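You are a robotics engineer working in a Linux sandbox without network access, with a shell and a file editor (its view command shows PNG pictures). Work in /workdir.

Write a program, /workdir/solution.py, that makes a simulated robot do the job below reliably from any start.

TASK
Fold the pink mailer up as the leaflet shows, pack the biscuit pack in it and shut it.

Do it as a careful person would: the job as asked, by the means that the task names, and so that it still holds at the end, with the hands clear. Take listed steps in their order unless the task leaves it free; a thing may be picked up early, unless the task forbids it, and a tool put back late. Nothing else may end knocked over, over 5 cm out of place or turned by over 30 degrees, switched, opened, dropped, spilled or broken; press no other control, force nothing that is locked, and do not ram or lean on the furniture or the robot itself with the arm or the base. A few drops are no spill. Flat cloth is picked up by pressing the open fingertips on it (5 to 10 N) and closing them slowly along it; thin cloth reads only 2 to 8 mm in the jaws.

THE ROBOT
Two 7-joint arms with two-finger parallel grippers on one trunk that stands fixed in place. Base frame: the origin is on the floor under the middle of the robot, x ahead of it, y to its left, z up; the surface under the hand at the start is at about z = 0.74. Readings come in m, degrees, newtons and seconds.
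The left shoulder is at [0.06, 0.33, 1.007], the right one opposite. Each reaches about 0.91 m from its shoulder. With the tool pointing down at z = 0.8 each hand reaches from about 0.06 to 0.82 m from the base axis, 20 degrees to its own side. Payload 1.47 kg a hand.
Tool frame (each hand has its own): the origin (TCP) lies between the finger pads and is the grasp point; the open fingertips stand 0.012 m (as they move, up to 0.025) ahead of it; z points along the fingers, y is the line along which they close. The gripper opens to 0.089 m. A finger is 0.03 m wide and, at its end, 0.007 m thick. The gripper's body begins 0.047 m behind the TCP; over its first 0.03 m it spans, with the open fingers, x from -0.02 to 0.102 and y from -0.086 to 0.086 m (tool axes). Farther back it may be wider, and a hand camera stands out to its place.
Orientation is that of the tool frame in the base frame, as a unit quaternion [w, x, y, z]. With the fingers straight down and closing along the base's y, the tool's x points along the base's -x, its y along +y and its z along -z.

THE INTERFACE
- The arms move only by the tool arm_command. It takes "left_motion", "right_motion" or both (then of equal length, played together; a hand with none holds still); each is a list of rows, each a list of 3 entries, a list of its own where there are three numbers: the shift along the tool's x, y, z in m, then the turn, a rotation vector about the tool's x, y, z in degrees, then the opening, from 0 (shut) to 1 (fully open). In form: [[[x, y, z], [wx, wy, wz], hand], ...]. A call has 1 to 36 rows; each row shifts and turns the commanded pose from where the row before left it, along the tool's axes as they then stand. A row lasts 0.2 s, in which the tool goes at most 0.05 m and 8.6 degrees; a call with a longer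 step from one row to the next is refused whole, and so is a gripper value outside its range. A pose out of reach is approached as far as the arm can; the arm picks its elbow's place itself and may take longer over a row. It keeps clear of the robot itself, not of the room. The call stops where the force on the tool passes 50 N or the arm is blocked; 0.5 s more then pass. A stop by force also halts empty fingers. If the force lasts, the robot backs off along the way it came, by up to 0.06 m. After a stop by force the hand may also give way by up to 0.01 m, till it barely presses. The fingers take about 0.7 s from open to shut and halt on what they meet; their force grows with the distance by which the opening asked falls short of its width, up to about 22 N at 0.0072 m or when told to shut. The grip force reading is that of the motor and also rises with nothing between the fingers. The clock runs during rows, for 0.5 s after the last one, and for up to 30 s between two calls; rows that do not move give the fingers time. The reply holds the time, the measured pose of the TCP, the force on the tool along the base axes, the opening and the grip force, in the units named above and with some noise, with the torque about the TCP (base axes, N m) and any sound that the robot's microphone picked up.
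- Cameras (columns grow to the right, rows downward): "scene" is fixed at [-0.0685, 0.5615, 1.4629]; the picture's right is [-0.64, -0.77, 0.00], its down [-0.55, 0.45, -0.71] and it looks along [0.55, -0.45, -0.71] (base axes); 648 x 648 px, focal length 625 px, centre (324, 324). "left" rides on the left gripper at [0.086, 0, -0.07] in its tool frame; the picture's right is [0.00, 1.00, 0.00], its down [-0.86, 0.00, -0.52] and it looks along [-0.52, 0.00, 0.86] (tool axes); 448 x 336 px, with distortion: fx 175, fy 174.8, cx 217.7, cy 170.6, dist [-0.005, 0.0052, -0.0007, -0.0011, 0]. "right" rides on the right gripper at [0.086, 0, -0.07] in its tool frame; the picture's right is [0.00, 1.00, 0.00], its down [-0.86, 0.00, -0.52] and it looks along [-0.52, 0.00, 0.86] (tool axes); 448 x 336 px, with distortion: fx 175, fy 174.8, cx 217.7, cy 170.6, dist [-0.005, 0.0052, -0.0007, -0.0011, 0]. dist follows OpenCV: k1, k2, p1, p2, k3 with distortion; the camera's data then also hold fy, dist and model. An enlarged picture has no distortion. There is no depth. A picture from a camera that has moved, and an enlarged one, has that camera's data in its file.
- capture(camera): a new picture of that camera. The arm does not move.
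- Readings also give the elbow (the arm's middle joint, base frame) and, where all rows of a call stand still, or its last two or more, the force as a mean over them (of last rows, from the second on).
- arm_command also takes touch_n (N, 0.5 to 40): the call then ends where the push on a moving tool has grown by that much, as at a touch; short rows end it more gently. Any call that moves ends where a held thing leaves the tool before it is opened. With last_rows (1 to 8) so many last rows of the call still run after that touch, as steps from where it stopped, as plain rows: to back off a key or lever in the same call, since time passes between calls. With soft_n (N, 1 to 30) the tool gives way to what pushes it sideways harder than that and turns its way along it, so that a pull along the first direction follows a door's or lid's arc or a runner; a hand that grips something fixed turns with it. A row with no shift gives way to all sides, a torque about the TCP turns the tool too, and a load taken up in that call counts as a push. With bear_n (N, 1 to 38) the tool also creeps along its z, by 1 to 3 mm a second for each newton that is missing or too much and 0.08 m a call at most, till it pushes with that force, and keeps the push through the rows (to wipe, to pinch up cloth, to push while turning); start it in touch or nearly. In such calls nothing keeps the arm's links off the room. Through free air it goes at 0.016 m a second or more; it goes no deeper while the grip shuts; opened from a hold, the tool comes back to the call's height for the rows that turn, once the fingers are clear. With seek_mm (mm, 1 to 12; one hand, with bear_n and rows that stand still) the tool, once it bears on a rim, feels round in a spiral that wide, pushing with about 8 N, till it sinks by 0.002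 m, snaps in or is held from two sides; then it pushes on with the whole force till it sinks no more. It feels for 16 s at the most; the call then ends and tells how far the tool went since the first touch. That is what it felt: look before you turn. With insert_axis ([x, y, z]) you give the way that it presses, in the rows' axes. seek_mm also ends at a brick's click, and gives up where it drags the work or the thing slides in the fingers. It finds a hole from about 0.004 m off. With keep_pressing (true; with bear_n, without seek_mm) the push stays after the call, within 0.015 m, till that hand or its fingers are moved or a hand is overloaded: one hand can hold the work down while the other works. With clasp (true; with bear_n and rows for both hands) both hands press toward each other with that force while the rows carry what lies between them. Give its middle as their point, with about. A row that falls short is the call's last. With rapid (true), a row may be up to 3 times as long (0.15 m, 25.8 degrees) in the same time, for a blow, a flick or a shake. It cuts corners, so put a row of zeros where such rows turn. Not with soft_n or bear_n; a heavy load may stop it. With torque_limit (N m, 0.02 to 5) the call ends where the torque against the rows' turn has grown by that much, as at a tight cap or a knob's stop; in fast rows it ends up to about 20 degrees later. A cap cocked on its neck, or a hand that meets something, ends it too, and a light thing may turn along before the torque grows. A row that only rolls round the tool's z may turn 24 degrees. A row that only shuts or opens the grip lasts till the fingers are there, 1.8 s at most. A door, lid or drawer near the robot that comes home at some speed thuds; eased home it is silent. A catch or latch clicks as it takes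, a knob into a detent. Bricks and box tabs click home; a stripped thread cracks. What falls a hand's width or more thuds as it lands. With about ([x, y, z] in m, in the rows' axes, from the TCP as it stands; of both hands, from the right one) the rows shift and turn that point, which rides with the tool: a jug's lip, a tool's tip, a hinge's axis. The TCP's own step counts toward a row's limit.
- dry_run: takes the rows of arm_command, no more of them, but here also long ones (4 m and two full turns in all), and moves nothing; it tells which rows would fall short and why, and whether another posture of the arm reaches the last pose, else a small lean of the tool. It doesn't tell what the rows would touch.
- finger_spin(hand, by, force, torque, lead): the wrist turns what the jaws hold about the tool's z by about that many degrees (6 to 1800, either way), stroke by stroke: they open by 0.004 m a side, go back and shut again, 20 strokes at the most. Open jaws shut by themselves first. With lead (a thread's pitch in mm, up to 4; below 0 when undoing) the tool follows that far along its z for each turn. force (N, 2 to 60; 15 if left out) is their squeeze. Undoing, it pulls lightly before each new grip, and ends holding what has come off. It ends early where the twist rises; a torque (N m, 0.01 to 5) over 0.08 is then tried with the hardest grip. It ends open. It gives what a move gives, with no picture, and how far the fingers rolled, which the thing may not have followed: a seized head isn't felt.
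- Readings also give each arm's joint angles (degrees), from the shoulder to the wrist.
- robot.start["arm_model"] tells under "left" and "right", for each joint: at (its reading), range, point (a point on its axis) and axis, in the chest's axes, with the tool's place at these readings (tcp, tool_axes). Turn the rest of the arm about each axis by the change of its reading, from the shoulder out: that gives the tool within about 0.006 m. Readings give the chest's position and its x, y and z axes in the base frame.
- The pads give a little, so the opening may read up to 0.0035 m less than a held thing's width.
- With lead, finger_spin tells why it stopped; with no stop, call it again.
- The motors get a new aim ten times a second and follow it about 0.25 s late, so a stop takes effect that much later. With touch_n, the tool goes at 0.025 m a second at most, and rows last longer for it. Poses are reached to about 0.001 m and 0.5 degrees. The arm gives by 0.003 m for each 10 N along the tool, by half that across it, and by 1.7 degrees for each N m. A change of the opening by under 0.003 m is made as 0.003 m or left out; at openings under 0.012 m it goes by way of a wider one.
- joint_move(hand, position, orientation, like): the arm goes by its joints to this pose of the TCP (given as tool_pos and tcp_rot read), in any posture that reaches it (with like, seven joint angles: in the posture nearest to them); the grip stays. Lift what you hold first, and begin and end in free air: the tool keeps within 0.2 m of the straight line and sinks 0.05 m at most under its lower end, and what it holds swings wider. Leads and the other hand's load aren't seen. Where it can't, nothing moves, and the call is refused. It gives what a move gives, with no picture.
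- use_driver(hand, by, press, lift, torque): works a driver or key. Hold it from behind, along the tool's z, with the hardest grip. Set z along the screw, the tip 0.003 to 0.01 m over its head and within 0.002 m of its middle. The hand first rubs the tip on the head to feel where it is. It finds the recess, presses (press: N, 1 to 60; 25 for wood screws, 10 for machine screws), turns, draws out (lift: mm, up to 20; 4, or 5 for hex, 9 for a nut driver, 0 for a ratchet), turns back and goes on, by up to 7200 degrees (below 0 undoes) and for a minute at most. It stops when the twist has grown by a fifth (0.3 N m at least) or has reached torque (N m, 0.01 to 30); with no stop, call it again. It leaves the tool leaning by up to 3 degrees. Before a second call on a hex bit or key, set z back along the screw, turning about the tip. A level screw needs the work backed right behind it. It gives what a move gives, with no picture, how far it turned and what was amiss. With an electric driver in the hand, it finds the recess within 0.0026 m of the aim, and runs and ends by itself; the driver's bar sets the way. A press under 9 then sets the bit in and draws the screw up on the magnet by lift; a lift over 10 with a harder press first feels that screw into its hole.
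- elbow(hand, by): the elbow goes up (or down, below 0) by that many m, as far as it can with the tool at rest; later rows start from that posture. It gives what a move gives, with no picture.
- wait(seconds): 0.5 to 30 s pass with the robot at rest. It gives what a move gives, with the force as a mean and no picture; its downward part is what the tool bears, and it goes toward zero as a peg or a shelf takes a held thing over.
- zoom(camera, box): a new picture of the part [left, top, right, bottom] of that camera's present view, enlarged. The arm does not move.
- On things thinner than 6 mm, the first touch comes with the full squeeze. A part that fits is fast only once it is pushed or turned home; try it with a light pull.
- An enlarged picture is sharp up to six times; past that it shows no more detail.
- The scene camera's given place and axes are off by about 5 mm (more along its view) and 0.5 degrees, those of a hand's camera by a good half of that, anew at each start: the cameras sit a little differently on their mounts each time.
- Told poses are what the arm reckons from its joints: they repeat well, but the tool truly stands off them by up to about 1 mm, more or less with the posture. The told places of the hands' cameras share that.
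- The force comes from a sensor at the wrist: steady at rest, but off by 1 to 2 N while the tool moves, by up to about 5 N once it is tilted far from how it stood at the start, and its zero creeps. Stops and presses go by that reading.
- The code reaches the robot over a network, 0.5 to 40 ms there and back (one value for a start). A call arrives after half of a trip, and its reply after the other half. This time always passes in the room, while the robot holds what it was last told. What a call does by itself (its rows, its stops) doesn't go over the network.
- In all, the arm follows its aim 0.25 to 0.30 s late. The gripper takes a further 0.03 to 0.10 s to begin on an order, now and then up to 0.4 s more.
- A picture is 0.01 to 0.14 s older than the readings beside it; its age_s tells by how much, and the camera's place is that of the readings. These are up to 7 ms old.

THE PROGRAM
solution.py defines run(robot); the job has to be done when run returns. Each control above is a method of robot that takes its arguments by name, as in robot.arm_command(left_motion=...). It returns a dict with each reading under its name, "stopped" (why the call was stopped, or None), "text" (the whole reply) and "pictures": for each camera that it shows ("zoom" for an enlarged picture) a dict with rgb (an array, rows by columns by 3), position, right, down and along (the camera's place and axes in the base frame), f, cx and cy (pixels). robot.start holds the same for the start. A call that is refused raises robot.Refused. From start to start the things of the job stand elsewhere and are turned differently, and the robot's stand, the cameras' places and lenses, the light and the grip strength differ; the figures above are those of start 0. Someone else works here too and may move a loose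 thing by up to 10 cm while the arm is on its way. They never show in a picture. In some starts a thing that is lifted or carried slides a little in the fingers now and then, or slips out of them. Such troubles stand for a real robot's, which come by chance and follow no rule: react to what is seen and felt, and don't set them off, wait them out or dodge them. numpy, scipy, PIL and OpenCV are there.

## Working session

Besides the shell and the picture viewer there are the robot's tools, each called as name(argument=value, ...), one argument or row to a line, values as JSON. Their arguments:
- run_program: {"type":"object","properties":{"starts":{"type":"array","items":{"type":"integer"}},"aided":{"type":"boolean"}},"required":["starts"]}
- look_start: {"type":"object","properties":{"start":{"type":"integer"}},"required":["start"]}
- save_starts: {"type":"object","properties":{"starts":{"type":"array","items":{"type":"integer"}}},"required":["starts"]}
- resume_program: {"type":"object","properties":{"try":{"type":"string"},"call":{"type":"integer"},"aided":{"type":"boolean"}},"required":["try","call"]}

Start 0 reads:
clock: 0.0
left_tool_pos: [0.412, 0.3401, 1.0739]
left_tcp_rot: [0.0, -0.002, 1.0, 0.002]
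left_contact_force: [0.0, 0.0, 0.0]
left_wrist_torque: [0.0, 0.0, 0.0]
left_width: 0.0888
left_gripper_force: 0.0
left_joint angles: [-60.2, -37.0, 42.1, 121.9, 23.7, 87.5, 154.7]
left_elbow: [0.018, 0.1871, 1.2639]
right_tool_pos: [0.4547, -0.0864, 0.9999]
right_tcp_rot: [0.0, 0.0, 1.0, 0.0]
right_contact_force: [0.0, 0.0, 0.0]
right_wrist_torque: [0.0, 0.0, 0.0]
right_width: 0.0888
right_gripper_force: 0.0
right_joint angles: [27.5, -2.3, 4.1, 114.1, 0.2, 68.2, -148.5]
right_elbow: [0.0949, -0.3083, 1.3019]
chest position: [0.0002, -0.0001, 1.007]
chest axes: [[1.0, 0.0004, 0.0], [-0.0004, 1.0, 0.0], [0.0, 0.0, 1.0]]
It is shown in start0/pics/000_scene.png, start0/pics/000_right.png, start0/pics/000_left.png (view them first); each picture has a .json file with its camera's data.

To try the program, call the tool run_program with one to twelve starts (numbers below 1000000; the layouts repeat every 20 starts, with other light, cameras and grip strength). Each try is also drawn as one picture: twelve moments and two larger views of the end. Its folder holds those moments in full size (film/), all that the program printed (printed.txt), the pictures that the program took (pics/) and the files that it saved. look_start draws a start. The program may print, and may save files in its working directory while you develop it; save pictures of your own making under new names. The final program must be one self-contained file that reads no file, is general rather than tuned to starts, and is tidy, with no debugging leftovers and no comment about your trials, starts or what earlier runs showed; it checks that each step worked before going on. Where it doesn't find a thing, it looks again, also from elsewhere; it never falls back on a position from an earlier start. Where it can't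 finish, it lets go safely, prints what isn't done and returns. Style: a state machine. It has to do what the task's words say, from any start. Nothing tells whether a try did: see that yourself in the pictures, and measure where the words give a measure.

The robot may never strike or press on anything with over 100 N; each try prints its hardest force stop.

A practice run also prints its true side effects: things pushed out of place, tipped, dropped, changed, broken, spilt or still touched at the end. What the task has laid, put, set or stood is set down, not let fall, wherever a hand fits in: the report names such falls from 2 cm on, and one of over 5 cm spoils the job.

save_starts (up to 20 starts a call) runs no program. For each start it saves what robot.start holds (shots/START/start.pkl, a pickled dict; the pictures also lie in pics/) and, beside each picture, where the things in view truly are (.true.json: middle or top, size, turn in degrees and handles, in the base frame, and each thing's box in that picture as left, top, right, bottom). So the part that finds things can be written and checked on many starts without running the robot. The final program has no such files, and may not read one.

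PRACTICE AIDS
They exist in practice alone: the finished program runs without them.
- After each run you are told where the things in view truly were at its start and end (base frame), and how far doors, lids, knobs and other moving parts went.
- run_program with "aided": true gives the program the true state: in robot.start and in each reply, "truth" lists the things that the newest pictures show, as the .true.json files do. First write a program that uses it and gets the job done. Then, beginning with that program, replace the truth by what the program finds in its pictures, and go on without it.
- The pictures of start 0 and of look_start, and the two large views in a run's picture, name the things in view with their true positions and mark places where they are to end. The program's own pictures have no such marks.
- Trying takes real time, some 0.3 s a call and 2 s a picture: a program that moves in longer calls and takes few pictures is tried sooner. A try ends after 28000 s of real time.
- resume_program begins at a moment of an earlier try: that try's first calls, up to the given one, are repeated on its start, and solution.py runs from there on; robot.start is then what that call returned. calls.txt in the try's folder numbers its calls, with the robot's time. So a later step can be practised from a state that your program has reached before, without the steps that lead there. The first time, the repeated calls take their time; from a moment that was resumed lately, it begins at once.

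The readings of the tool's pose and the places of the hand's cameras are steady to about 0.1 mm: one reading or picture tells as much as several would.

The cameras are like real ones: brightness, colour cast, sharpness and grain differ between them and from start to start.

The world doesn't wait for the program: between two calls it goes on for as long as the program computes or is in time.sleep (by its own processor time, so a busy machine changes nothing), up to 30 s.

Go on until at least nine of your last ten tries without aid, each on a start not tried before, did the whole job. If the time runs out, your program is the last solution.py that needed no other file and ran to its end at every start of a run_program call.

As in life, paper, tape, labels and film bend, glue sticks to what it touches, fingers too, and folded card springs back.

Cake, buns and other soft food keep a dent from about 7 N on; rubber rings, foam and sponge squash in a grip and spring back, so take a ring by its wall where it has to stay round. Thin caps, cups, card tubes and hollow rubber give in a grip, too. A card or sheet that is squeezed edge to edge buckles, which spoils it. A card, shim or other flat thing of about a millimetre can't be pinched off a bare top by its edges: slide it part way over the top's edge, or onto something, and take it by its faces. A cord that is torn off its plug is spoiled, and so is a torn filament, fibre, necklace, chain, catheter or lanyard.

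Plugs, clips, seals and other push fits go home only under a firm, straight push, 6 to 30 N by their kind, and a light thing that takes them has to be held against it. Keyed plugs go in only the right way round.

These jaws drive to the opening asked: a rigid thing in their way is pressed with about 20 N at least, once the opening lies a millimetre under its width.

```bash
cd /workdir; ls -laR . | head -50; cat start0/pics/*.json; nproc; free -g; python3 -c "import cv2, scipy, numpy; print(cv2.__version__, scipy.__version__, numpy.__version__)"
```

```text
.:
total 16
drwxr-xr-x  4 agent agent 4096 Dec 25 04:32 .
drwxr-xr-x 22 root  root  4096 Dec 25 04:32 ..
drwxr-xr-x  2 agent agent 4096 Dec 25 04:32 pics
drwxr-xr-x  3 agent agent 4096 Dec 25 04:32 start0

./pics:
total 8
drwxr-xr-x 2 agent agent 4096 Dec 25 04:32 .
drwxr-xr-x 4 agent agent 4096 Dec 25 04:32 ..

./start0:
total 12
drwxr-xr-x 3 agent agent 4096 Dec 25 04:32 .
drwxr-xr-x 4 agent agent 4096 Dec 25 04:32 ..
drwxr-xr-x 2 agent agent 4096 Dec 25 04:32 pics

./start0/pics:
total 1056
drwxr-xr-x 2 agent agent   4096 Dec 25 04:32 .
drwxr-xr-x 3 agent agent   4096 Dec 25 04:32 ..
-rw-r--r-- 1 agent agent    274 Jan  1  1970 000_left.json
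-rw-r--r-- 1 agent agent 244643 Jan  1  1970 000_left.png
-rw-r--r-- 1 agent agent    275 Jan  1  1970 000_right.json
-rw-r--r-- 1 agent agent 256105 Jan  1  1970 000_right.png
-rw-r--r-- 1 agent agent    197 Jan  1  1970 000_scene.json
-rw-r--r-- 1 agent agent 553354 Jan  1  1970 000_scene.png
{"position": [0.3258, 0.3393, 1.1442], "right": [-0.0042, 1.0, 0.0035], "down": [0.8558, 0.0019, 0.5174], "along": [0.5174, 0.0052, -0.8558], "f": 175.0, "cx": 217.7, "cy": 170.6, "fy": 174.8, "dist": [-0.005, 0.0052, -0.0007, -0.0011, 0], "model": "radial", "age_s": 0.038}{"position": [0.3684, -0.0864, 1.0695], "right": [-0.0019, 1.0, 0.0004], "down": [0.8556, 0.0014, 0.5177], "along": [0.5177, 0.0014, -0.8556], "f": 175.0, "cx": 217.7, "cy": 170.6, "fy": 174.8, "dist": [-0.005, 0.0052, -0.0007, -0.0011, 0], "model": "radial", "age_s": 0.032}{"position": [-0.0685, 0.5615, 1.4629], "right": [-0.6365, -0.7713, 0.0], "down": [-0.5455, 0.4501, -0.707], "along": [0.5453, -0.45, -0.7072], "f": 625.3, "cx": 324.0, "cy": 324.0, "age_s": 0.045}2
               total        used        free      shared  buff/cache   available
Mem:               3           0           3           0           0           3
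Swap:              0           0           0
4.12.0 1.16.1 2.3.5
```

View /workdir/start0/pics/000_scene.png

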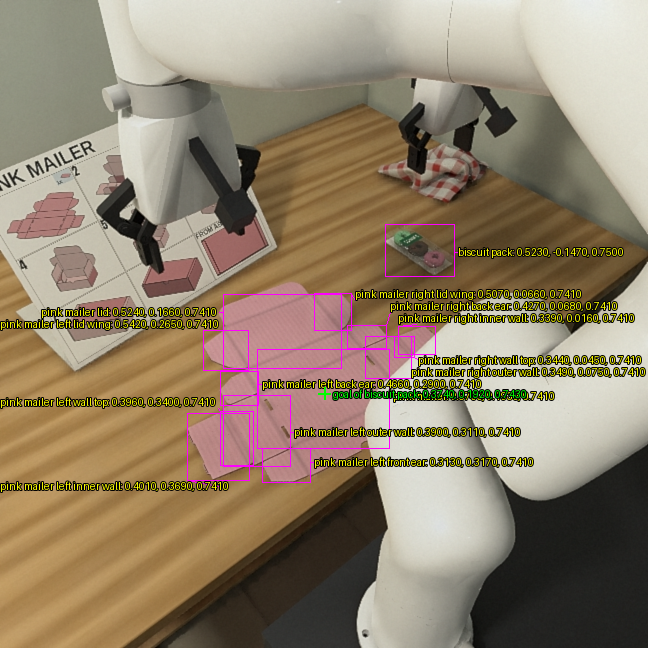

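View /workdir/start0/pics/000_right.png

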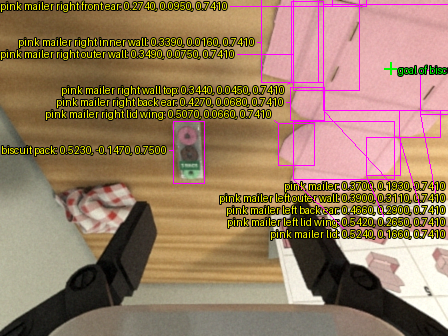

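View /workdir/start0/pics/000_left.png

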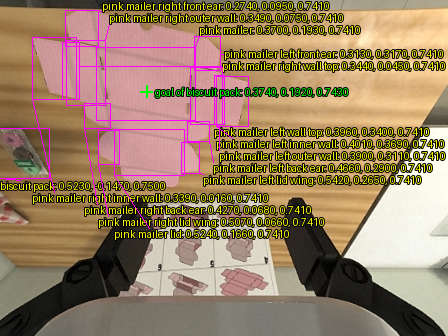

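save_starts(
  starts=[0,1,2,3,4,5,6,7,8,9,10,11,12,13,14,15,16,17,18,19],
)

```text
shots/0: start.pkl, pics/000_scene.true.json, pics/000_right.true.json, pics/000_left.true.json
shots/1: start.pkl, pics/000_scene.true.json, pics/000_right.true.json, pics/000_left.true.json
shots/2: start.pkl, pics/000_scene.true.json, pics/000_right.true.json, pics/000_left.true.json
shots/3: start.pkl, pics/000_scene.true.json, pics/000_right.true.json, pics/000_left.true.json
shots/4: start.pkl, pics/000_scene.true.json, pics/000_right.true.json, pics/000_left.true.json
shots/5: start.pkl, pics/000_scene.true.json, pics/000_right.true.json, pics/000_left.true.json
shots/6: start.pkl, pics/000_scene.true.json, pics/000_right.true.json, pics/000_left.true.json
shots/7: start.pkl, pics/000_scene.true.json, pics/000_right.true.json, pics/000_left.true.json
shots/8: start.pkl, pics/000_scene.true.json, pics/000_right.true.json, pics/000_left.true.json
shots/9: start.pkl, pics/000_scene.true.json, pics/000_right.true.json, pics/000_left.true.json
shots/10: start.pkl, pics/000_scene.true.json, pics/000_right.true.json, pics/000_left.true.json
shots/11: start.pkl, pics/000_scene.true.json, pics/000_right.true.json, pics/000_left.true.json
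shots/12: start.pkl, pics/000_scene.true.json, pics/000_right.true.json, pics/000_left.true.json
shots/13: start.pkl, pics/000_scene.true.json, pics/000_right.true.json, pics/000_left.true.json
shots/14: start.pkl, pics/000_scene.true.json, pics/000_right.true.json, pics/000_left.true.json
shots/15: start.pkl, pics/000_scene.true.json, pics/000_right.true.json, pics/000_left.true.json
shots/16: start.pkl, pics/000_scene.true.json, pics/000_right.true.json, pics/000_left.true.json
shots/17: start.pkl, pics/000_scene.true.json, pics/000_right.true.json, pics/000_left.true.json
shots/18: start.pkl, pics/000_scene.true.json, pics/000_right.true.json, pics/000_left.true.json
shots/19: start.pkl, pics/000_scene.true.json, pics/000_right.true.json, pics/000_left.true.json
```

```bash
cd /workdir; ls -R shots/0; cat shots/0/pics/000_left.true.json; python3 -c "
import pickle
s=pickle.load(open('shots/0/start.pkl','rb'))
for k,v in s.items():
    if k=='pictures':
        for c,p in v.items(): print(c,{a:(b.shape if a=='rgb' else b) for a,b in p.items()})
    else: print(k,':',v)
"
```

```text
shots/0:
pics
start.pkl

shots/0/pics:
000_left.json
000_left.png
000_left.true.json
000_right.json
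000_right.png
000_right.true.json
000_scene.json
000_scene.png
000_scene.true.json
{"time_s": 0.0, "things": [{"name": "pink mailer", "centre": [0.37, 0.193, 0.741], "size": [0.186, 0.105, 0.003], "yaw": -100.0, "tilt": 0, "foot_top_z": [0.74, 0.743], "box": [96, 47, 195, 120]}, {"name": "biscuit pack", "centre": [0.523, -0.147, 0.75], "size": [0.13, 0.05, 0.021], "yaw": 0.0, "tilt": 0, "foot_top_z": [0.74, 0.761], "box": [-8, 128, 49, 178]}, {"name": "pink mailer inside", "top": [0.374, 0.192, 0.743], "size": [0.142, 0.078], "yaw": -100.0}, {"name": "pink mailer right inner wall", "centre": [0.339, 0.016, 0.741], "handles": [[0.336, -0.002, 0.741]], "moves": "turns", "axis": [-0.98, 0.17, 0.0], "pivot": [0.343, 0.042, 0.741], "now": 0.0, "shut_open": [90.0, 0.0], "box": [32, 37, 76, 99]}, {"name": "pink mailer right back ear", "centre": [0.427, 0.068, 0.741], "handles": [[0.42, 0.052, 0.741]], "moves": "turns", "axis": [-0.98, 0.17, 0.0], "pivot": [0.433, 0.091, 0.741], "now": 0.0, "shut_open": [90.0, 0.0], "box": [84, 103, 110, 128]}, {"name": "pink mailer right lid wing", "centre": [0.507, 0.066, 0.741], "handles": [[0.515, 0.048, 0.741]], "moves": "turns", "axis": [-0.98, 0.17, 0.0], "pivot": [0.508, 0.085, 0.741], "now": 0.0, "shut_open": [90.0, 0.0], "box": [98, 130, 119, 164]}, {"name": "pink mailer right wall top", "centre": [0.344, 0.045, 0.741], "moves": "turns", "axis": [-0.98, 0.17, 0.0], "pivot": [0.344, 0.049, 0.741], "now": 0.0, "shut_open": [90.0, 0.0], "box": [62, 42, 79, 99]}, {"name": "pink mailer right outer wall", "centre": [0.349, 0.075, 0.741], "moves": "turns", "axis": [-0.98, 0.17, 0.0], "pivot": [0.354, 0.101, 0.741], "now": -0.0, "shut_open": [90.0, 0.0], "box": [66, 40, 105, 105]}, {"name": "pink mailer left wall top", "centre": [0.396, 0.34,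 0.741], "moves": "turns", "axis": [0.98, -0.17, 0.0], "pivot": [0.395, 0.337, 0.741], "now": 0.0, "shut_open": [90.0, 0.0], "box": [214, 75, 224, 124]}, {"name": "pink mailer left inner wall", "centre": [0.401, 0.369, 0.741], "handles": [[0.404, 0.387, 0.741]], "moves": "turns", "axis": [0.98, -0.17, 0.0], "pivot": [0.396, 0.344, 0.741], "now": 0.0, "shut_open": [90.0, 0.0], "box": [216, 76, 248, 126]}, {"name": "pink mailer left outer wall", "centre": [0.39, 0.311, 0.741], "moves": "turns", "axis": [0.98, -0.17, 0.0], "pivot": [0.386, 0.285, 0.741], "now": -0.0, "shut_open": [90.0, 0.0], "box": [190, 67, 222, 124]}, {"name": "pink mailer left back ear", "centre": [0.466, 0.29, 0.741], "handles": [[0.465, 0.309, 0.741]], "moves": "turns", "axis": [0.98, -0.17, 0.0], "pivot": [0.464, 0.268, 0.741], "now": 0.0, "shut_open": [90.0, 0.0], "box": [187, 121, 209, 141]}, {"name": "pink mailer left front ear", "centre": [0.313, 0.317, 0.741], "handles": [[0.32, 0.334, 0.741]], "moves": "turns", "axis": [0.98, -0.17, 0.0], "pivot": [0.307, 0.295, 0.741], "now": -0.0, "shut_open": [90.0, 0.0], "box": [194, 36, 220, 70]}, {"name": "pink mailer right front ear", "centre": [0.274, 0.095, 0.741], "handles": [[0.274, 0.077, 0.741]], "moves": "turns", "axis": [-0.98, 0.17, 0.0], "pivot": [0.276, 0.118, 0.741], "now": -0.0, "shut_open": [90.0, 0.0], "box": [65, 10, 98, 46]}, {"name": "pink mailer left lid wing", "centre": [0.542, 0.265, 0.741], "handles": [[0.556, 0.28, 0.741]], "moves": "turns", "axis": [0.98, -0.17, 0.0], "pivot": [0.536, 0.247, 0.741], "now": 0.0, "shut_open": [90.0, 0.0], "box": [181, 142, 199, 173]}, {"name": "pink mailer lid", "centre": [0.524, 0.166, 0.741], "moves": "turns", "axis": [-0.17, -0.98, 0.0], "pivot": [0.474, 0.175, 0.741], "now": -0.0, "shut_open": [90.0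, 0.0], "box": [114, 129, 184, 175]}]}stopped : None
text : clock: 0.0
left_tool_pos: [0.412, 0.3401, 1.0739]
left_tcp_rot: [0.0, -0.002, 1.0, 0.002]
left_contact_force: [0.0, 0.0, 0.0]
left_wrist_torque: [0.0, 0.0, 0.0]
left_width: 0.0888
left_gripper_force: 0.0
left_joint angles: [-60.2, -37.0, 42.1, 121.9, 23.7, 87.5, 154.7]
left_elbow: [0.018, 0.1871, 1.2639]
right_tool_pos: [0.4547, -0.0864, 0.9999]
right_tcp_rot: [0.0, 0.0, 1.0, 0.0]
right_contact_force: [0.0, 0.0, 0.0]
right_wrist_torque: [0.0, 0.0, 0.0]
right_width: 0.0888
right_gripper_force: 0.0
right_joint angles: [27.5, -2.3, 4.1, 114.1, 0.2, 68.2, -148.5]
right_elbow: [0.0949, -0.3083, 1.3019]
chest position: [0.0002, -0.0001, 1.007]
chest axes: [[1.0, 0.0004, 0.0], [-0.0004, 1.0, 0.0], [0.0, 0.0, 1.0]]
clock : 0.0
left_tool_pos : [0.412, 0.3401, 1.0739]
left_tcp_rot : [0.0, -0.002, 1.0, 0.002]
left_contact_force : [0.0, 0.0, 0.0]
left_wrist_torque : [0.0, 0.0, 0.0]
left_width : 0.0888
left_gripper_force : 0.0
left_joint angles : [-60.2, -37.0, 42.1, 121.9, 23.7, 87.5, 154.7]
left_elbow : [0.018, 0.1871, 1.2639]
right_tool_pos : [0.4547, -0.0864, 0.9999]
right_tcp_rot : [0.0, 0.0, 1.0, 0.0]
right_contact_force : [0.0, 0.0, 0.0]
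right_wrist_torque : [0.0, 0.0, 0.0]
right_width : 0.0888
right_gripper_force : 0.0
right_joint angles : [27.5, -2.3, 4.1, 114.1, 0.2, 68.2, -148.5]
right_elbow : [0.0949, -0.3083, 1.3019]
chest position : [0.0002, -0.0001, 1.007]
chest axes : [[1.0, 0.0004, 0.0], [-0.0004, 1.0, 0.0], [0.0, 0.0, 1.0]]
scene {'position': array([-0.0685,  0.5615,  1.4629]), 'right': array([-0.6365, -0.7713,  0.    ]), 'down': array([-0.5455,  0.4501, -0.707 ]), 'along': array([ 0.5453, -0.45  , -0.7072]), 'f': 625.3, 'cx': 324.0, 'cy': 324.0, 'age_s': 0.045, 'rgb': (648, 648, 3)}
right {'position': array([ 0.3684, -0.0864,  1.0695]), 'right': array([-1.9e-03,  1.0e+00,  4.0e-04]), 'down': array([0.8556, 0.0014, 0.5177]), 'along': array([ 0.5177,  0.0014, -0.8556]), 'f': 175.0, 'cx': 217.7, 'cy': 170.6, 'fy': 174.8, 'dist': array([-0.005 ,  0.0052, -0.0007, -0.0011,  0.    ]), 'model': 'radial', 'age_s': 0.032, 'rgb': (336, 448, 3)}
left {'position': array([0.3258, 0.3393, 1.1442]), 'right': array([-0.0042,  1.    ,  0.0035]), 'down': array([0.8558, 0.0019, 0.5174]), 'along': array([ 0.5174,  0.0052, -0.8558]), 'f': 175.0, 'cx': 217.7, 'cy': 170.6, 'fy': 174.8, 'dist': array([-0.005 ,  0.0052, -0.0007, -0.0011,  0.    ]), 'model': 'radial', 'age_s': 0.038, 'rgb': (336, 448, 3)}
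arm_model : {'left': {'at': [-60.21, -36.98, 42.13, 121.87, 23.67, 87.48, 154.7], 'range': [[-175.0, 175.0], [-116.0, 118.0], [-175.0, 175.0], [-3.0, 181.0], [-175.0, 175.0], [-95.0, 178.0], [-175.0, 175.0]], 'point': [[0.06, 0.33, 0.0], [0.06, 0.33, 0.0], [-0.0276, 0.177, 0.2341], [0.0185, 0.1865, 0.2575], [0.3436, 0.3066, 0.3136], [0.3436, 0.3066, 0.3136], [0.4123, 0.3395, 0.2167]], 'axis': [[0.0, 0.0, -1.0], [-0.8679, 0.4968, 0.0], [0.2988, 0.522, -0.7989], [-0.3774, 0.8335, 0.4035], [-0.9021, -0.4293, 0.043], [-0.4296, 0.903, 0.0026], [0.0001, -0.0028, 1.0]], 'slides': [False, False, False, False, False, False, False], 'tcp': [0.4122, 0.34, 0.0669], 'tool_axes': [[-1.0, -0.0025, 0.0001], [-0.0025, 1.0, 0.0028], [-0.0001, 0.0028, -1.0]]}, 'right': {'at': [27.46, -2.26, 4.12, 114.06, 0.18, 68.17, -148.5], 'range': [[-175.0, 175.0], [-116.0, 118.0], [-175.0, 175.0], [-3.0, 181.0], [-175.0, 175.0], [-95.0, 178.0], [-175.0, 175.0]], 'point': [[0.06, -0.33, 0.0], [0.06, -0.33, 0.0], [0.0498, -0.3353, 0.2928], [0.0944, -0.3078, 0.2948], [0.3899, -0.1263, 0.2395], [0.3899, -0.1263, 0.2395], [0.4547, -0.0866, 0.1426]], 'axis': [[0.0, 0.0, 1.0], [-0.4612, 0.8873, 0.0], [-0.035, -0.0182, 0.9992], [-0.5238, 0.8519, -0.0028], [0.7914, 0.4854, -0.3715], [-0.5228, 0.8525, 0.0001], [0.0002, 0.0002, -1.0]], 'slides': [False, False, False, False, False, False, False], 'tcp': [0.4548, -0.0866, -0.0072], 'tool_axes': [[-1.0, -0.0003, -0.0002], [-0.0003, 1.0, 0.0002], [0.0002, 0.0002, -1.0]]}}
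```

```bash
cd /workdir; cat > mont.py <<'E'
import sys, cv2, numpy as np
def mont(files, out, cols, w=None):
    ims=[cv2.imread(f) if isinstance(f,str) else f for f in files]
    if w: ims=[cv2.resize(i,(w,int(i.shape[0]*w/i.shape[1])),interpolation=cv2.INTER_AREA if w<i.shape[1] else cv2.INTER_CUBIC) for i in ims]
    H=max(i.shape[0] for i in ims); W=max(i.shape[1] for i in ims)
    rows=(len(ims)+cols-1)//cols
    M=np.zeros((rows*H,cols*W,3),np.uint8)
    for k,i in enumerate(ims):
        M[k//cols*H:k//cols*H+i.shape[0],k%cols*W:k%cols*W+i.shape[1]]=i
    cv2.imwrite(out,M)
if __name__=='__main__':
    mont(sys.argv[4:],sys.argv[1],int(sys.argv[2]),int(sys.argv[3]) or None)
E
mkdir -p v; python3 mont.py v/a.png 5 380 $(for i in $(seq 0 19); do echo shots/$i/pics/000_scene.png; done)
python3 - <<'E'
import json,pickle
for i in range(20):
    T={}
    for c in ['scene','left','right']:
        for t in json.load(open(f'shots/{i}/pics/000_{c}.true.json'))['things']: T[t['name']]=t
    s=pickle.load(open(f'shots/{i}/start.pkl','rb'))
    m=T.get('pink mailer');b=T.get('biscuit pack',{})
    print(i,m['centre'],m['size'],m['yaw'],'|',b.get('centre'),b.get('size'),b.get('yaw'),'| L',s['left_tool_pos'],'R',s['right_tool_pos'],s['pictures']['scene']['position'],[n for n in T if not n.startswith('pink') and n!='biscuit pack'])
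E
```

```text
0 [0.37, 0.193, 0.741] [0.186, 0.105, 0.003] -100.0 | [0.523, -0.147, 0.75] [0.13, 0.05, 0.021] 0.0 | L [0.412, 0.3401, 1.0739] R [0.4547, -0.0864, 0.9999] [-0.0685  0.5615  1.4629] []
1 [0.406, 0.167, 0.741] [0.186, 0.105, 0.003] -64.0 | [0.547, -0.172, 0.75] [0.13, 0.05, 0.021] 123.0 | L [0.3913, 0.2471, 1.0763] R [0.456, -0.079, 0.9871] [0.2953 1.0797 1.5917] []
2 [0.346, 0.139, 0.741] [0.186, 0.105, 0.003] -103.0 | [0.544, -0.138, 0.75] [0.13, 0.05, 0.021] -103.0 | L [0.3744, 0.2721, 1.0829] R [0.4755, -0.1194, 1.043] [0.1069 1.2632 1.9016] []
3 [0.411, 0.172, 0.741] [0.186, 0.105, 0.003] -96.0 | [0.588, -0.084, 0.75] [0.13, 0.05, 0.021] 129.0 | L [0.4517, 0.2705, 1.0556] R [0.4495, -0.1109, 1.0041] [0.1128 0.7003 1.3433] []
4 [0.387, 0.172, 0.741] [0.186, 0.105, 0.003] -93.0 | [0.534, -0.123, 0.75] [0.13, 0.05, 0.021] -159.0 | L [0.3949, 0.2421, 1.0697] R [0.4606, -0.0423, 1.1237] [-0.4106 -0.3362  1.5993] []
5 [0.34, 0.161, 0.741] [0.186, 0.105, 0.003] -86.0 | [0.497, -0.123, 0.75] [0.13, 0.05, 0.021] 128.0 | L [0.3846, 0.2574, 1.0879] R [0.4603, -0.0492, 1.1032] [-0.0521  1.0058  1.6108] []
6 [0.301, 0.161, 0.741] [0.186, 0.105, 0.003] -91.0 | [0.439, -0.167, 0.75] [0.13, 0.05, 0.021] 147.0 | L [0.3925, 0.298, 1.0745] R [0.4531, -0.0924, 0.9873] [0.2388 0.1782 1.7116] []
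7 [0.351, 0.074, 0.741] [0.186, 0.105, 0.003] -82.0 | [0.504, -0.271, 0.75] [0.13, 0.05, 0.021] -143.0 | L [0.4214, 0.1918, 1.069] R [0.5705, -0.3086, 1.0119] [-0.0424  0.2984  1.5415] ['tea towel']
8 [0.312, 0.044, 0.741] [0.186, 0.105, 0.003] -94.0 | [0.453, -0.262, 0.75] [0.13, 0.05, 0.021] -165.0 | L [0.4433, 0.1329, 1.0645] R [0.412, -0.2114, 1.0751] [0.1144 0.7965 1.7415] []
9 [0.309, 0.113, 0.741] [0.186, 0.105, 0.003] -87.0 | [0.44, -0.208, 0.75] [0.13, 0.05, 0.021] -22.0 | L [0.4438, 0.2621, 1.0316] R [0.4321, -0.1656, 1.0612] [0.1367 0.2317 1.6769] []
10 [0.344, 0.099, 0.741] [0.186, 0.105, 0.003] -87.0 | [0.537, -0.14, 0.75] [0.13, 0.05, 0.021] -128.0 | L [0.4588, 0.2843, 0.9919] R [0.5143, -0.2097, 0.9886] [ 0.0821 -0.4113  1.5346] []
11 [0.359, 0.109, 0.741] [0.186, 0.105, 0.003] -83.0 | [0.499, -0.14, 0.75] [0.13, 0.05, 0.021] -78.0 | L [0.3845, 0.2576, 1.0821] R [0.4354, -0.1567, 1.0047] [0.2355 0.7449 1.2951] []
12 [0.32, 0.181, 0.741] [0.186, 0.105, 0.003] -101.0 | [0.486, -0.204, 0.75] [0.13, 0.05, 0.021] -151.0 | L [0.4386, 0.2679, 1.0663] R [0.4483, -0.1148, 1.0112] [0.084  0.7662 1.357 ] []
13 [0.332, 0.211, 0.741] [0.186, 0.105, 0.003] -93.0 | [0.444, -0.201, 0.75] [0.13, 0.05, 0.021] 76.0 | L [0.4209, 0.3288, 1.0766] R [0.3838, -0.077, 1.0691] [-0.159   0.8328  1.7014] []
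14 [0.334, 0.113, 0.741] [0.186, 0.105, 0.003] -81.0 | [0.511, -0.135, 0.75] [0.13, 0.05, 0.021] -90.0 | L [0.3869, 0.2533, 1.0822] R [0.436, -0.1552, 1.0273] [0.1267 0.0183 1.6845] []
15 [0.359, 0.136, 0.741] [0.186, 0.105, 0.003] -94.0 | [0.549, -0.125, 0.75] [0.13, 0.05, 0.021] 40.0 | L [0.4206, 0.3283, 1.0315] R [0.3848, -0.0722, 1.0734] [0.1278 1.0512 1.4816] []
16 [0.39, 0.118, 0.741] [0.186, 0.105, 0.003] -101.0 | [0.604, -0.131, 0.75] [0.13, 0.05, 0.021] -15.0 | L [0.5386, 0.34, 0.9924] R [0.4476, -0.1176, 1.0367] [0.2871 0.0652 1.733 ] []
17 [0.326, 0.134, 0.741] [0.186, 0.105, 0.003] -101.0 | [0.45, -0.11, 0.75] [0.13, 0.05, 0.021] 148.0 | L [0.4359, 0.3473, 1.0438] R [0.4507, -0.1061, 1.0452] [0.176  0.7763 1.3862] []
18 [0.311, 0.166, 0.741] [0.186, 0.105, 0.003] -78.0 | [0.491, -0.173, 0.75] [0.13, 0.05, 0.021] 25.0 | L [0.484, 0.3165, 1.0083] R [0.4481, -0.1157, 0.9971] [0.017  0.808  1.1775] ['mailer leaflet']
19 [0.385, 0.194, 0.741] [0.186, 0.105, 0.003] -94.0 | [0.545, -0.118, 0.75] [0.13, 0.05, 0.021] 140.0 | L [0.4856, 0.4363, 1.0327] R [0.3876, -0.0591, 1.1165] [-0.1102 -0.2885  1.4517] []
```

View /workdir/v/a.png

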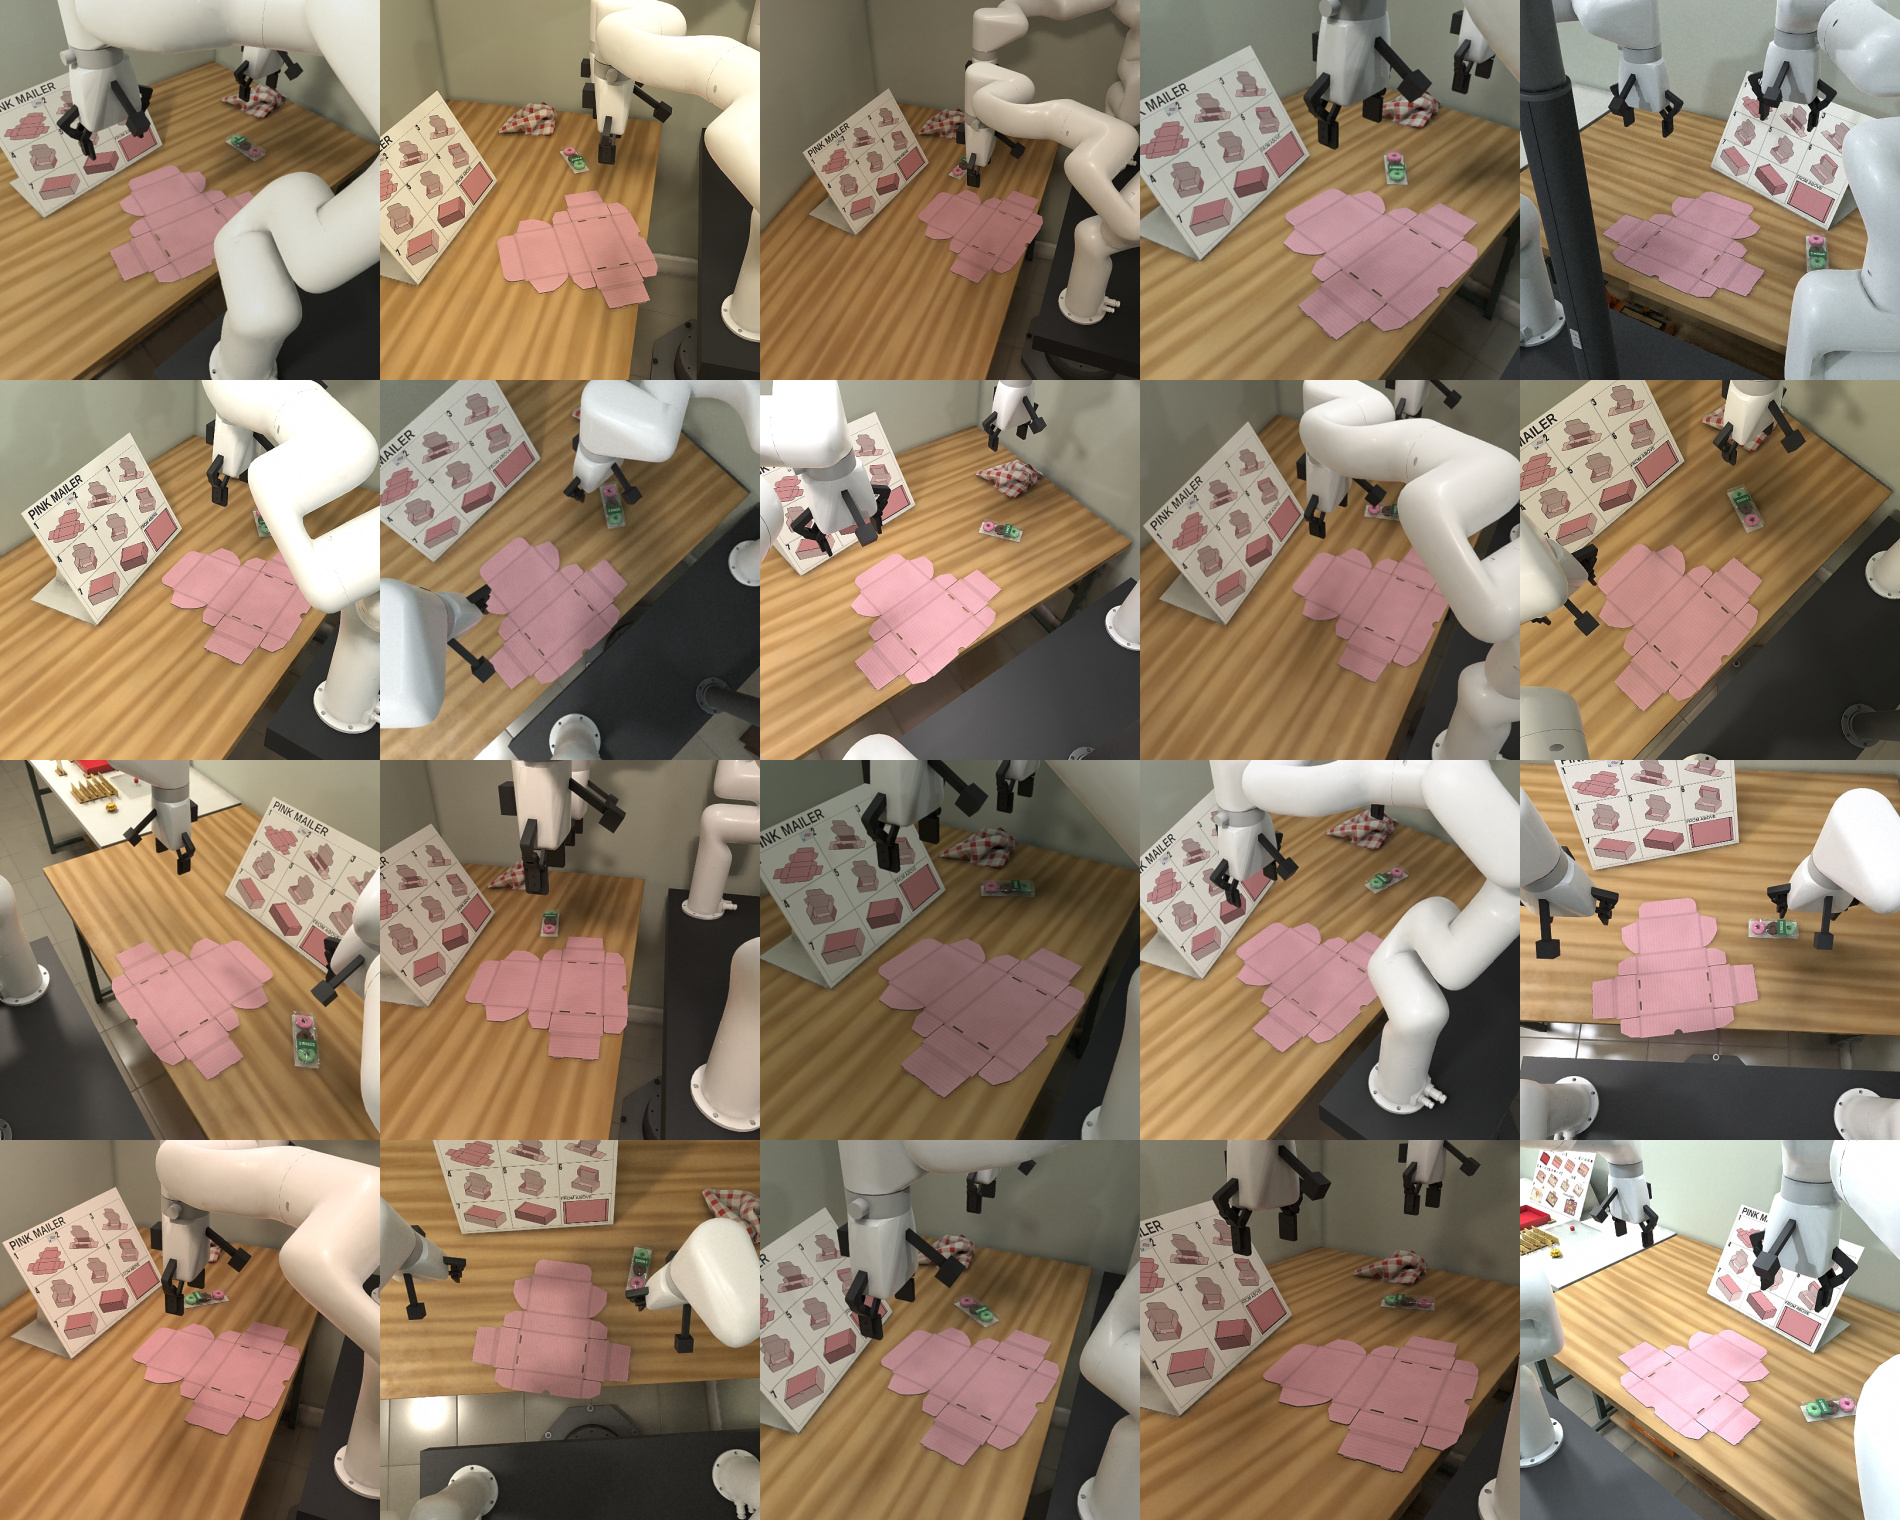

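```bash
cd /workdir; cat > solution.py <<'E'
import numpy as np, cv2
def run(robot):
    def z(name,cam,box):
        r=robot.zoom(camera=cam,box=box)
        p=r['pictures']['zoom']
        print(name,{a:(b.shape if a=='rgb' else b) for a,b in p.items()})
        cv2.imwrite(name+'.png',p['rgb'][:,:,::-1])
    z('leaf','scene',[170,0,450,280])
    z('leaf2','scene',[170,0,310,140])
    z('leaf3','scene',[300,0,440,140])
    z('blank','scene',[140,190,460,470])
    print(robot.start['text'])
E
```

```text
(no output)
```

run_program(
  starts=[16],
)

```text
start 16: the program ran to its end; ended at 0 s after 4 calls; force stops 0; side effects: none; picture: runs/002_start16/film.png
truly, at the start (base frame, m): pink mailer middle [0.39, 0.118, 0.741], turned -101.0 degrees; biscuit pack middle [0.604, -0.131, 0.75], turned -15.0 degrees; pink mailer inside top [0.394, 0.117, 0.743], turned -101.0 degrees; pink mailer left inner wall middle [0.424, 0.294, 0.741], turned to 0.0 degrees (shut 90.0, open 0.0); pink mailer left back ear middle [0.488, 0.214, 0.741], turned to 0.0 degrees (shut 90.0, open 0.0); pink mailer left wall top middle [0.418, 0.265, 0.741], turned to 0.0 degrees (shut 90.0, open 0.0); pink mailer left lid wing middle [0.564, 0.188, 0.741], turned to 0.0 degrees (shut 90.0, open 0.0); pink mailer left outer wall middle [0.413, 0.236, 0.741], turned to -0.0 degrees (shut 90.0, open 0.0); pink mailer right inner wall middle [0.356, -0.058, 0.741], turned to 0.0 degrees (shut 90.0, open 0.0); pink mailer right back ear middle [0.445, -0.007, 0.741], turned to 0.0 degrees (shut 90.0, open 0.0); pink mailer right wall top middle [0.362, -0.029, 0.741], turned to 0.0 degrees (shut 90.0, open 0.0); pink mailer right lid wing middle [0.526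, -0.011, 0.741], turned to 0.0 degrees (shut 90.0, open 0.0); pink mailer right outer wall middle [0.368, 0.0, 0.741], turned to -0.0 degrees (shut 90.0, open 0.0); pink mailer left front ear middle [0.335, 0.243, 0.741], turned to -0.0 degrees (shut 90.0, open 0.0); pink mailer back wall middle [0.468, 0.103, 0.741], turned to -0.0 degrees (shut 90.0, open 0.0); pink mailer lid middle [0.544, 0.089, 0.741], turned to -0.0 degrees (shut 90.0, open 0.0)
truly, at the end (base frame, m): pink mailer middle [0.39, 0.118, 0.741], turned -101.0 degrees; biscuit pack middle [0.604, -0.131, 0.75], turned -15.0 degrees; pink mailer inside top [0.394, 0.117, 0.743], turned -101.0 degrees; pink mailer left inner wall middle [0.424, 0.294, 0.741], turned to 0.0 degrees (shut 90.0, open 0.0); pink mailer left back ear middle [0.488, 0.214, 0.741], turned to 0.0 degrees (shut 90.0, open 0.0); pink mailer left wall top middle [0.418, 0.265, 0.741], turned to 0.0 degrees (shut 90.0, open 0.0); pink mailer left lid wing middle [0.564, 0.188, 0.741], turned to 0.0 degrees (shut 90.0, open 0.0); pink mailer left outer wall middle [0.413, 0.236, 0.741], turned to -0.0 degrees (shut 90.0, open 0.0); pink mailer right inner wall middle [0.356, -0.058, 0.741], turned to 0.0 degrees (shut 90.0, open 0.0); pink mailer right back ear middle [0.445, -0.007, 0.741], turned to 0.0 degrees (shut 90.0, open 0.0); pink mailer right wall top middle [0.362, -0.029, 0.741], turned to 0.0 degrees (shut 90.0, open 0.0); pink mailer right lid wing middle [0.526, -0.011, 0.741], turned to 0.0 degrees (shut 90.0, open 0.0); pink mailer right outer wall middle [0.368, 0.0, 0.741], turned to -0.0 degrees (shut 90.0, open 0.0); pink mailer left front ear middle [0.335, 0.243, 0.741], turned to -0.0 degrees (shut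 90.0, open 0.0); pink mailer back wall middle [0.468, 0.103, 0.741], turned to -0.0 degrees (shut 90.0, open 0.0); pink mailer lid middle [0.544, 0.089, 0.741], turned to -0.0 degrees (shut 90.0, open 0.0)
truly, parts that move: pink mailer left inner wall turns from 90 (shut) to 0 (open) degrees: 0 at the start, 0 to 0 on the way, 0 at the end; pink mailer left back ear turns from 90 (shut) to 0 (open) degrees: 0 at the start, 0 to 0 on the way, 0 at the end; pink mailer left wall top turns from 90 (shut) to 0 (open) degrees: 0 at the start, 0 to 0 on the way, 0 at the end; pink mailer left lid wing turns from 90 (shut) to 0 (open) degrees: 0 at the start, 0 to 0 on the way, 0 at the end; pink mailer left outer wall turns from 90 (shut) to 0 (open) degrees: -0 at the start, -0 to -0 on the way, -0 at the end; pink mailer right inner wall turns from 90 (shut) to 0 (open) degrees: 0 at the start, 0 to 0 on the way, 0 at the end; pink mailer right back ear turns from 90 (shut) to 0 (open) degrees: 0 at the start, 0 to 0 on the way, 0 at the end; pink mailer right wall top turns from 90 (shut) to 0 (open) degrees: 0 at the start, 0 to 0 on the way, 0 at the end
leaf {'position': array([0.2871, 0.0652, 1.733 ]), 'right': array([-0.0522, -0.9986,  0.    ]), 'down': array([-0.9844,  0.0514, -0.1685]), 'along': array([ 0.1683, -0.0088, -0.9857]), 'f': 1499.5, 'cx': 356.4, 'cy': 749.8, 'age_s': 0.119, 'rgb': (648, 648, 3)}
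leaf2 {'position': array([0.2871, 0.0652, 1.733 ]), 'right': array([-0.0522, -0.9986,  0.    ]), 'down': array([-0.9844,  0.0514, -0.1685]), 'along': array([ 0.1683, -0.0088, -0.9857]), 'f': 2998.9, 'cx': 712.8, 'cy': 1499.7, 'age_s': 0.122, 'rgb': (648, 648, 3)}
leaf3 {'position': array([0.2871, 0.0652, 1.733 ]), 'right': array([-0.0522, -0.9986,  0.    ]), 'down': array([-0.9844,  0.0514, -0.1685]), 'along': array([ 0.1683, -0.0088, -0.9857]), 'f': 2998.9, 'cx': 111.1, 'cy': 1499.7, 'age_s': 0.059, 'rgb': (648, 648, 3)}
blank {'position': array([0.2871, 0.0652, 1.733 ]), 'right': array([-0.0522, -0.9986,  0.    ]), 'down': array([-0.9844,  0.0514, -0.1685]), 'along': array([ 0.1683, -0.0088, -0.9857]), 'f': 1312.0, 'cx': 372.6, 'cy': 311.9, 'age_s': 0.119, 'rgb': (648, 648, 3)}
clock: 0.0
left_tool_pos: [0.5386, 0.34, 0.9924]
left_tcp_rot: [0.0, -0.002, 1.0, 0.0]
left_contact_force: [0.0, 0.0, 0.0]
left_wrist_torque: [0.0, 0.0, 0.0]
left_width: 0.0888
left_gripper_force: 0.0
left_joint angles: [100.6, -41.8, -81.0, 108.9, -41.7, 81.7, -149.9]
left_elbow: [0.1461, 0.506, 1.2311]
right_tool_pos: [0.4476, -0.1176, 1.0367]
right_tcp_rot: [0.0, -0.001, 1.0, -0.001]
right_contact_force: [0.0, 0.0, 0.0]
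right_wrist_torque: [0.0, 0.0, 0.0]
right_width: 0.0888
right_gripper_force: 0.1
right_joint angles: [42.7, -7.4, -13.1, 113.2, -1.8, 74.0, -149.8]
right_elbow: [0.0781, -0.33, 1.304]
chest position: [-0.0001, 0.0, 1.0072]
chest axes: [[1.0, 0.0, 0.0], [0.0, 1.0, 0.0], [0.0, 0.0, 1.0]]
```

```bash
cd /workdir; ls -R runs/002_start16; cat runs/002_start16/calls.txt; python3 mont.py v/a.png 2 0 runs/002_start16/{leaf,leaf2,leaf3,blank}.png
```

```text
runs/002_start16:
blank.png
calls.txt
film
film.png
leaf.png
leaf2.png
leaf3.png
pics
printed.txt
solution.py

runs/002_start16/film:
00_0s.png
01_0s.png
02_0s.png
03_0s.png
04_0s.png
05_0s.png
06_0s.png
07_0s.png
08_0s.png
09_0s.png
10_0s.png
11_0s.png

runs/002_start16/pics:
000_left.json
000_left.png
000_right.json
000_right.png
000_scene.json
000_scene.png
001_zoom.json
001_zoom.png
002_zoom.json
002_zoom.png
003_zoom.json
003_zoom.png
004_zoom.json
004_zoom.png
1 0.0 s zoom
2 0.1 s zoom
3 0.2 s zoom
4 0.2 s zoom
```

View /workdir/v/a.png

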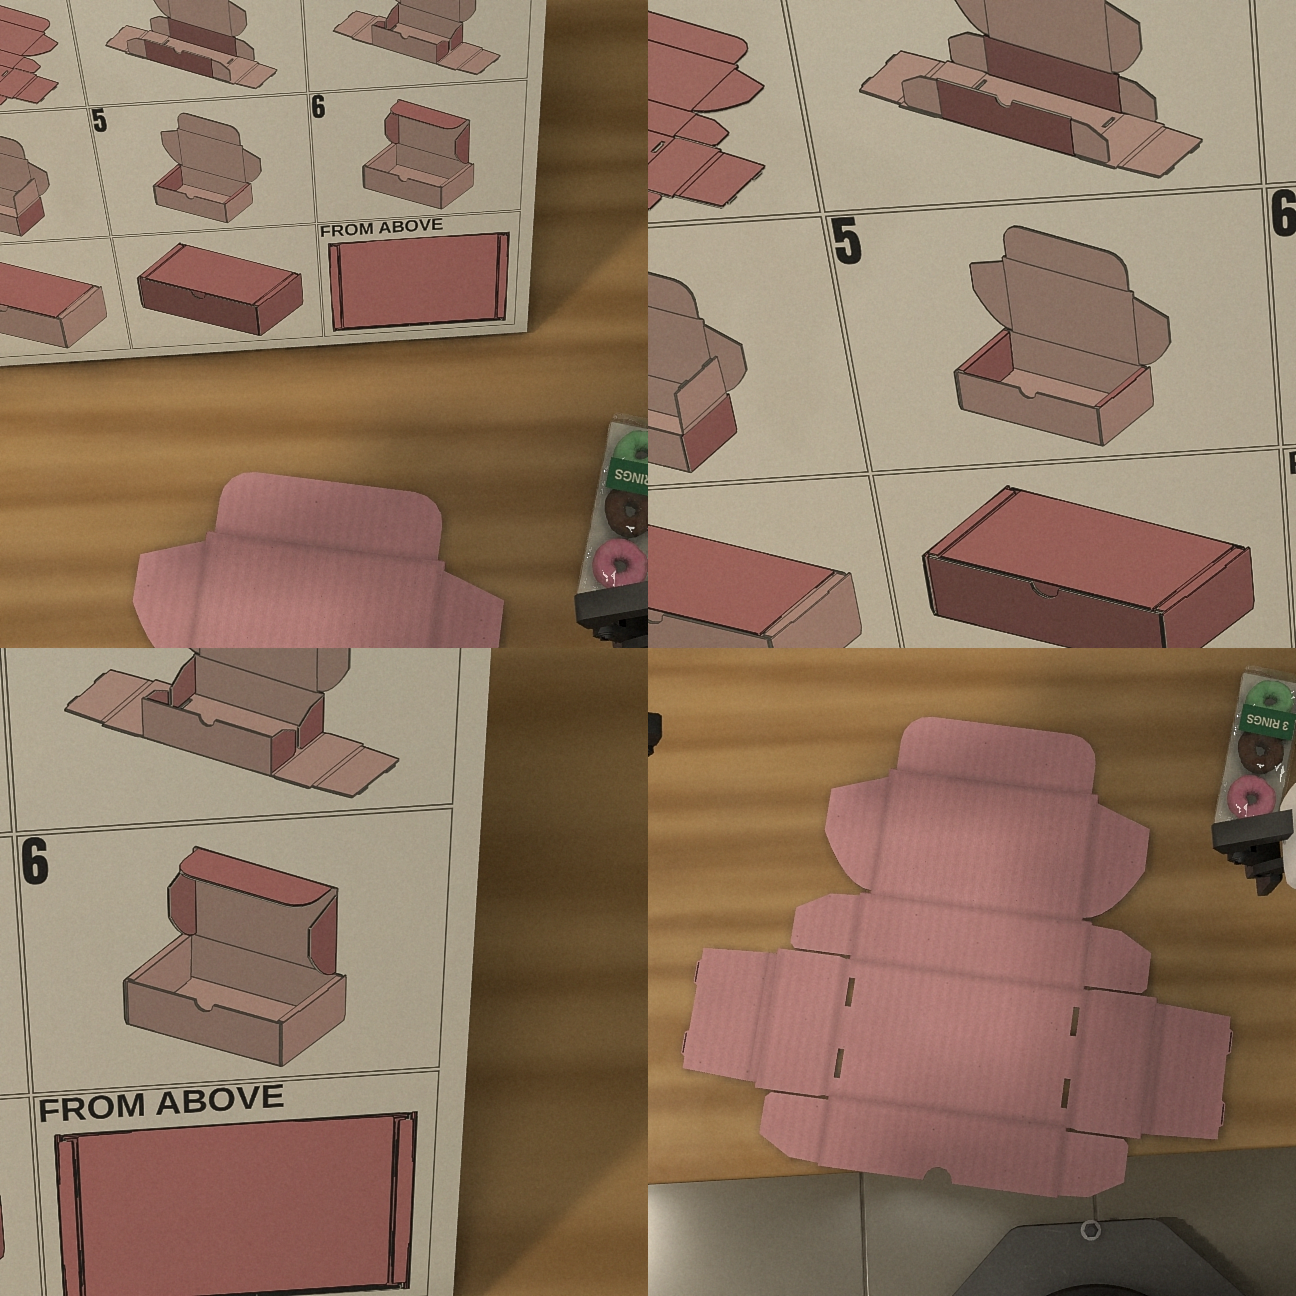

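```bash
cd /workdir; cat > solution.py <<'E'
import numpy as np, cv2
def run(robot):
    def z(name,cam,box):
        r=robot.zoom(camera=cam,box=box)
        p=r['pictures']['zoom']
        cv2.imwrite(name+'.png',p['rgb'][:,:,::-1])
    z('a','scene',[20,80,320,420])
    z('b','scene',[30,120,170,260])
    z('c','scene',[120,90,270,260])
    z('d','scene',[60,220,260,420])
E
python3 - <<'E'
import cv2
i=cv2.imread('shots/5/pics/000_scene.png'); print(i.shape)
E
```

```text
(648, 648, 3)
```

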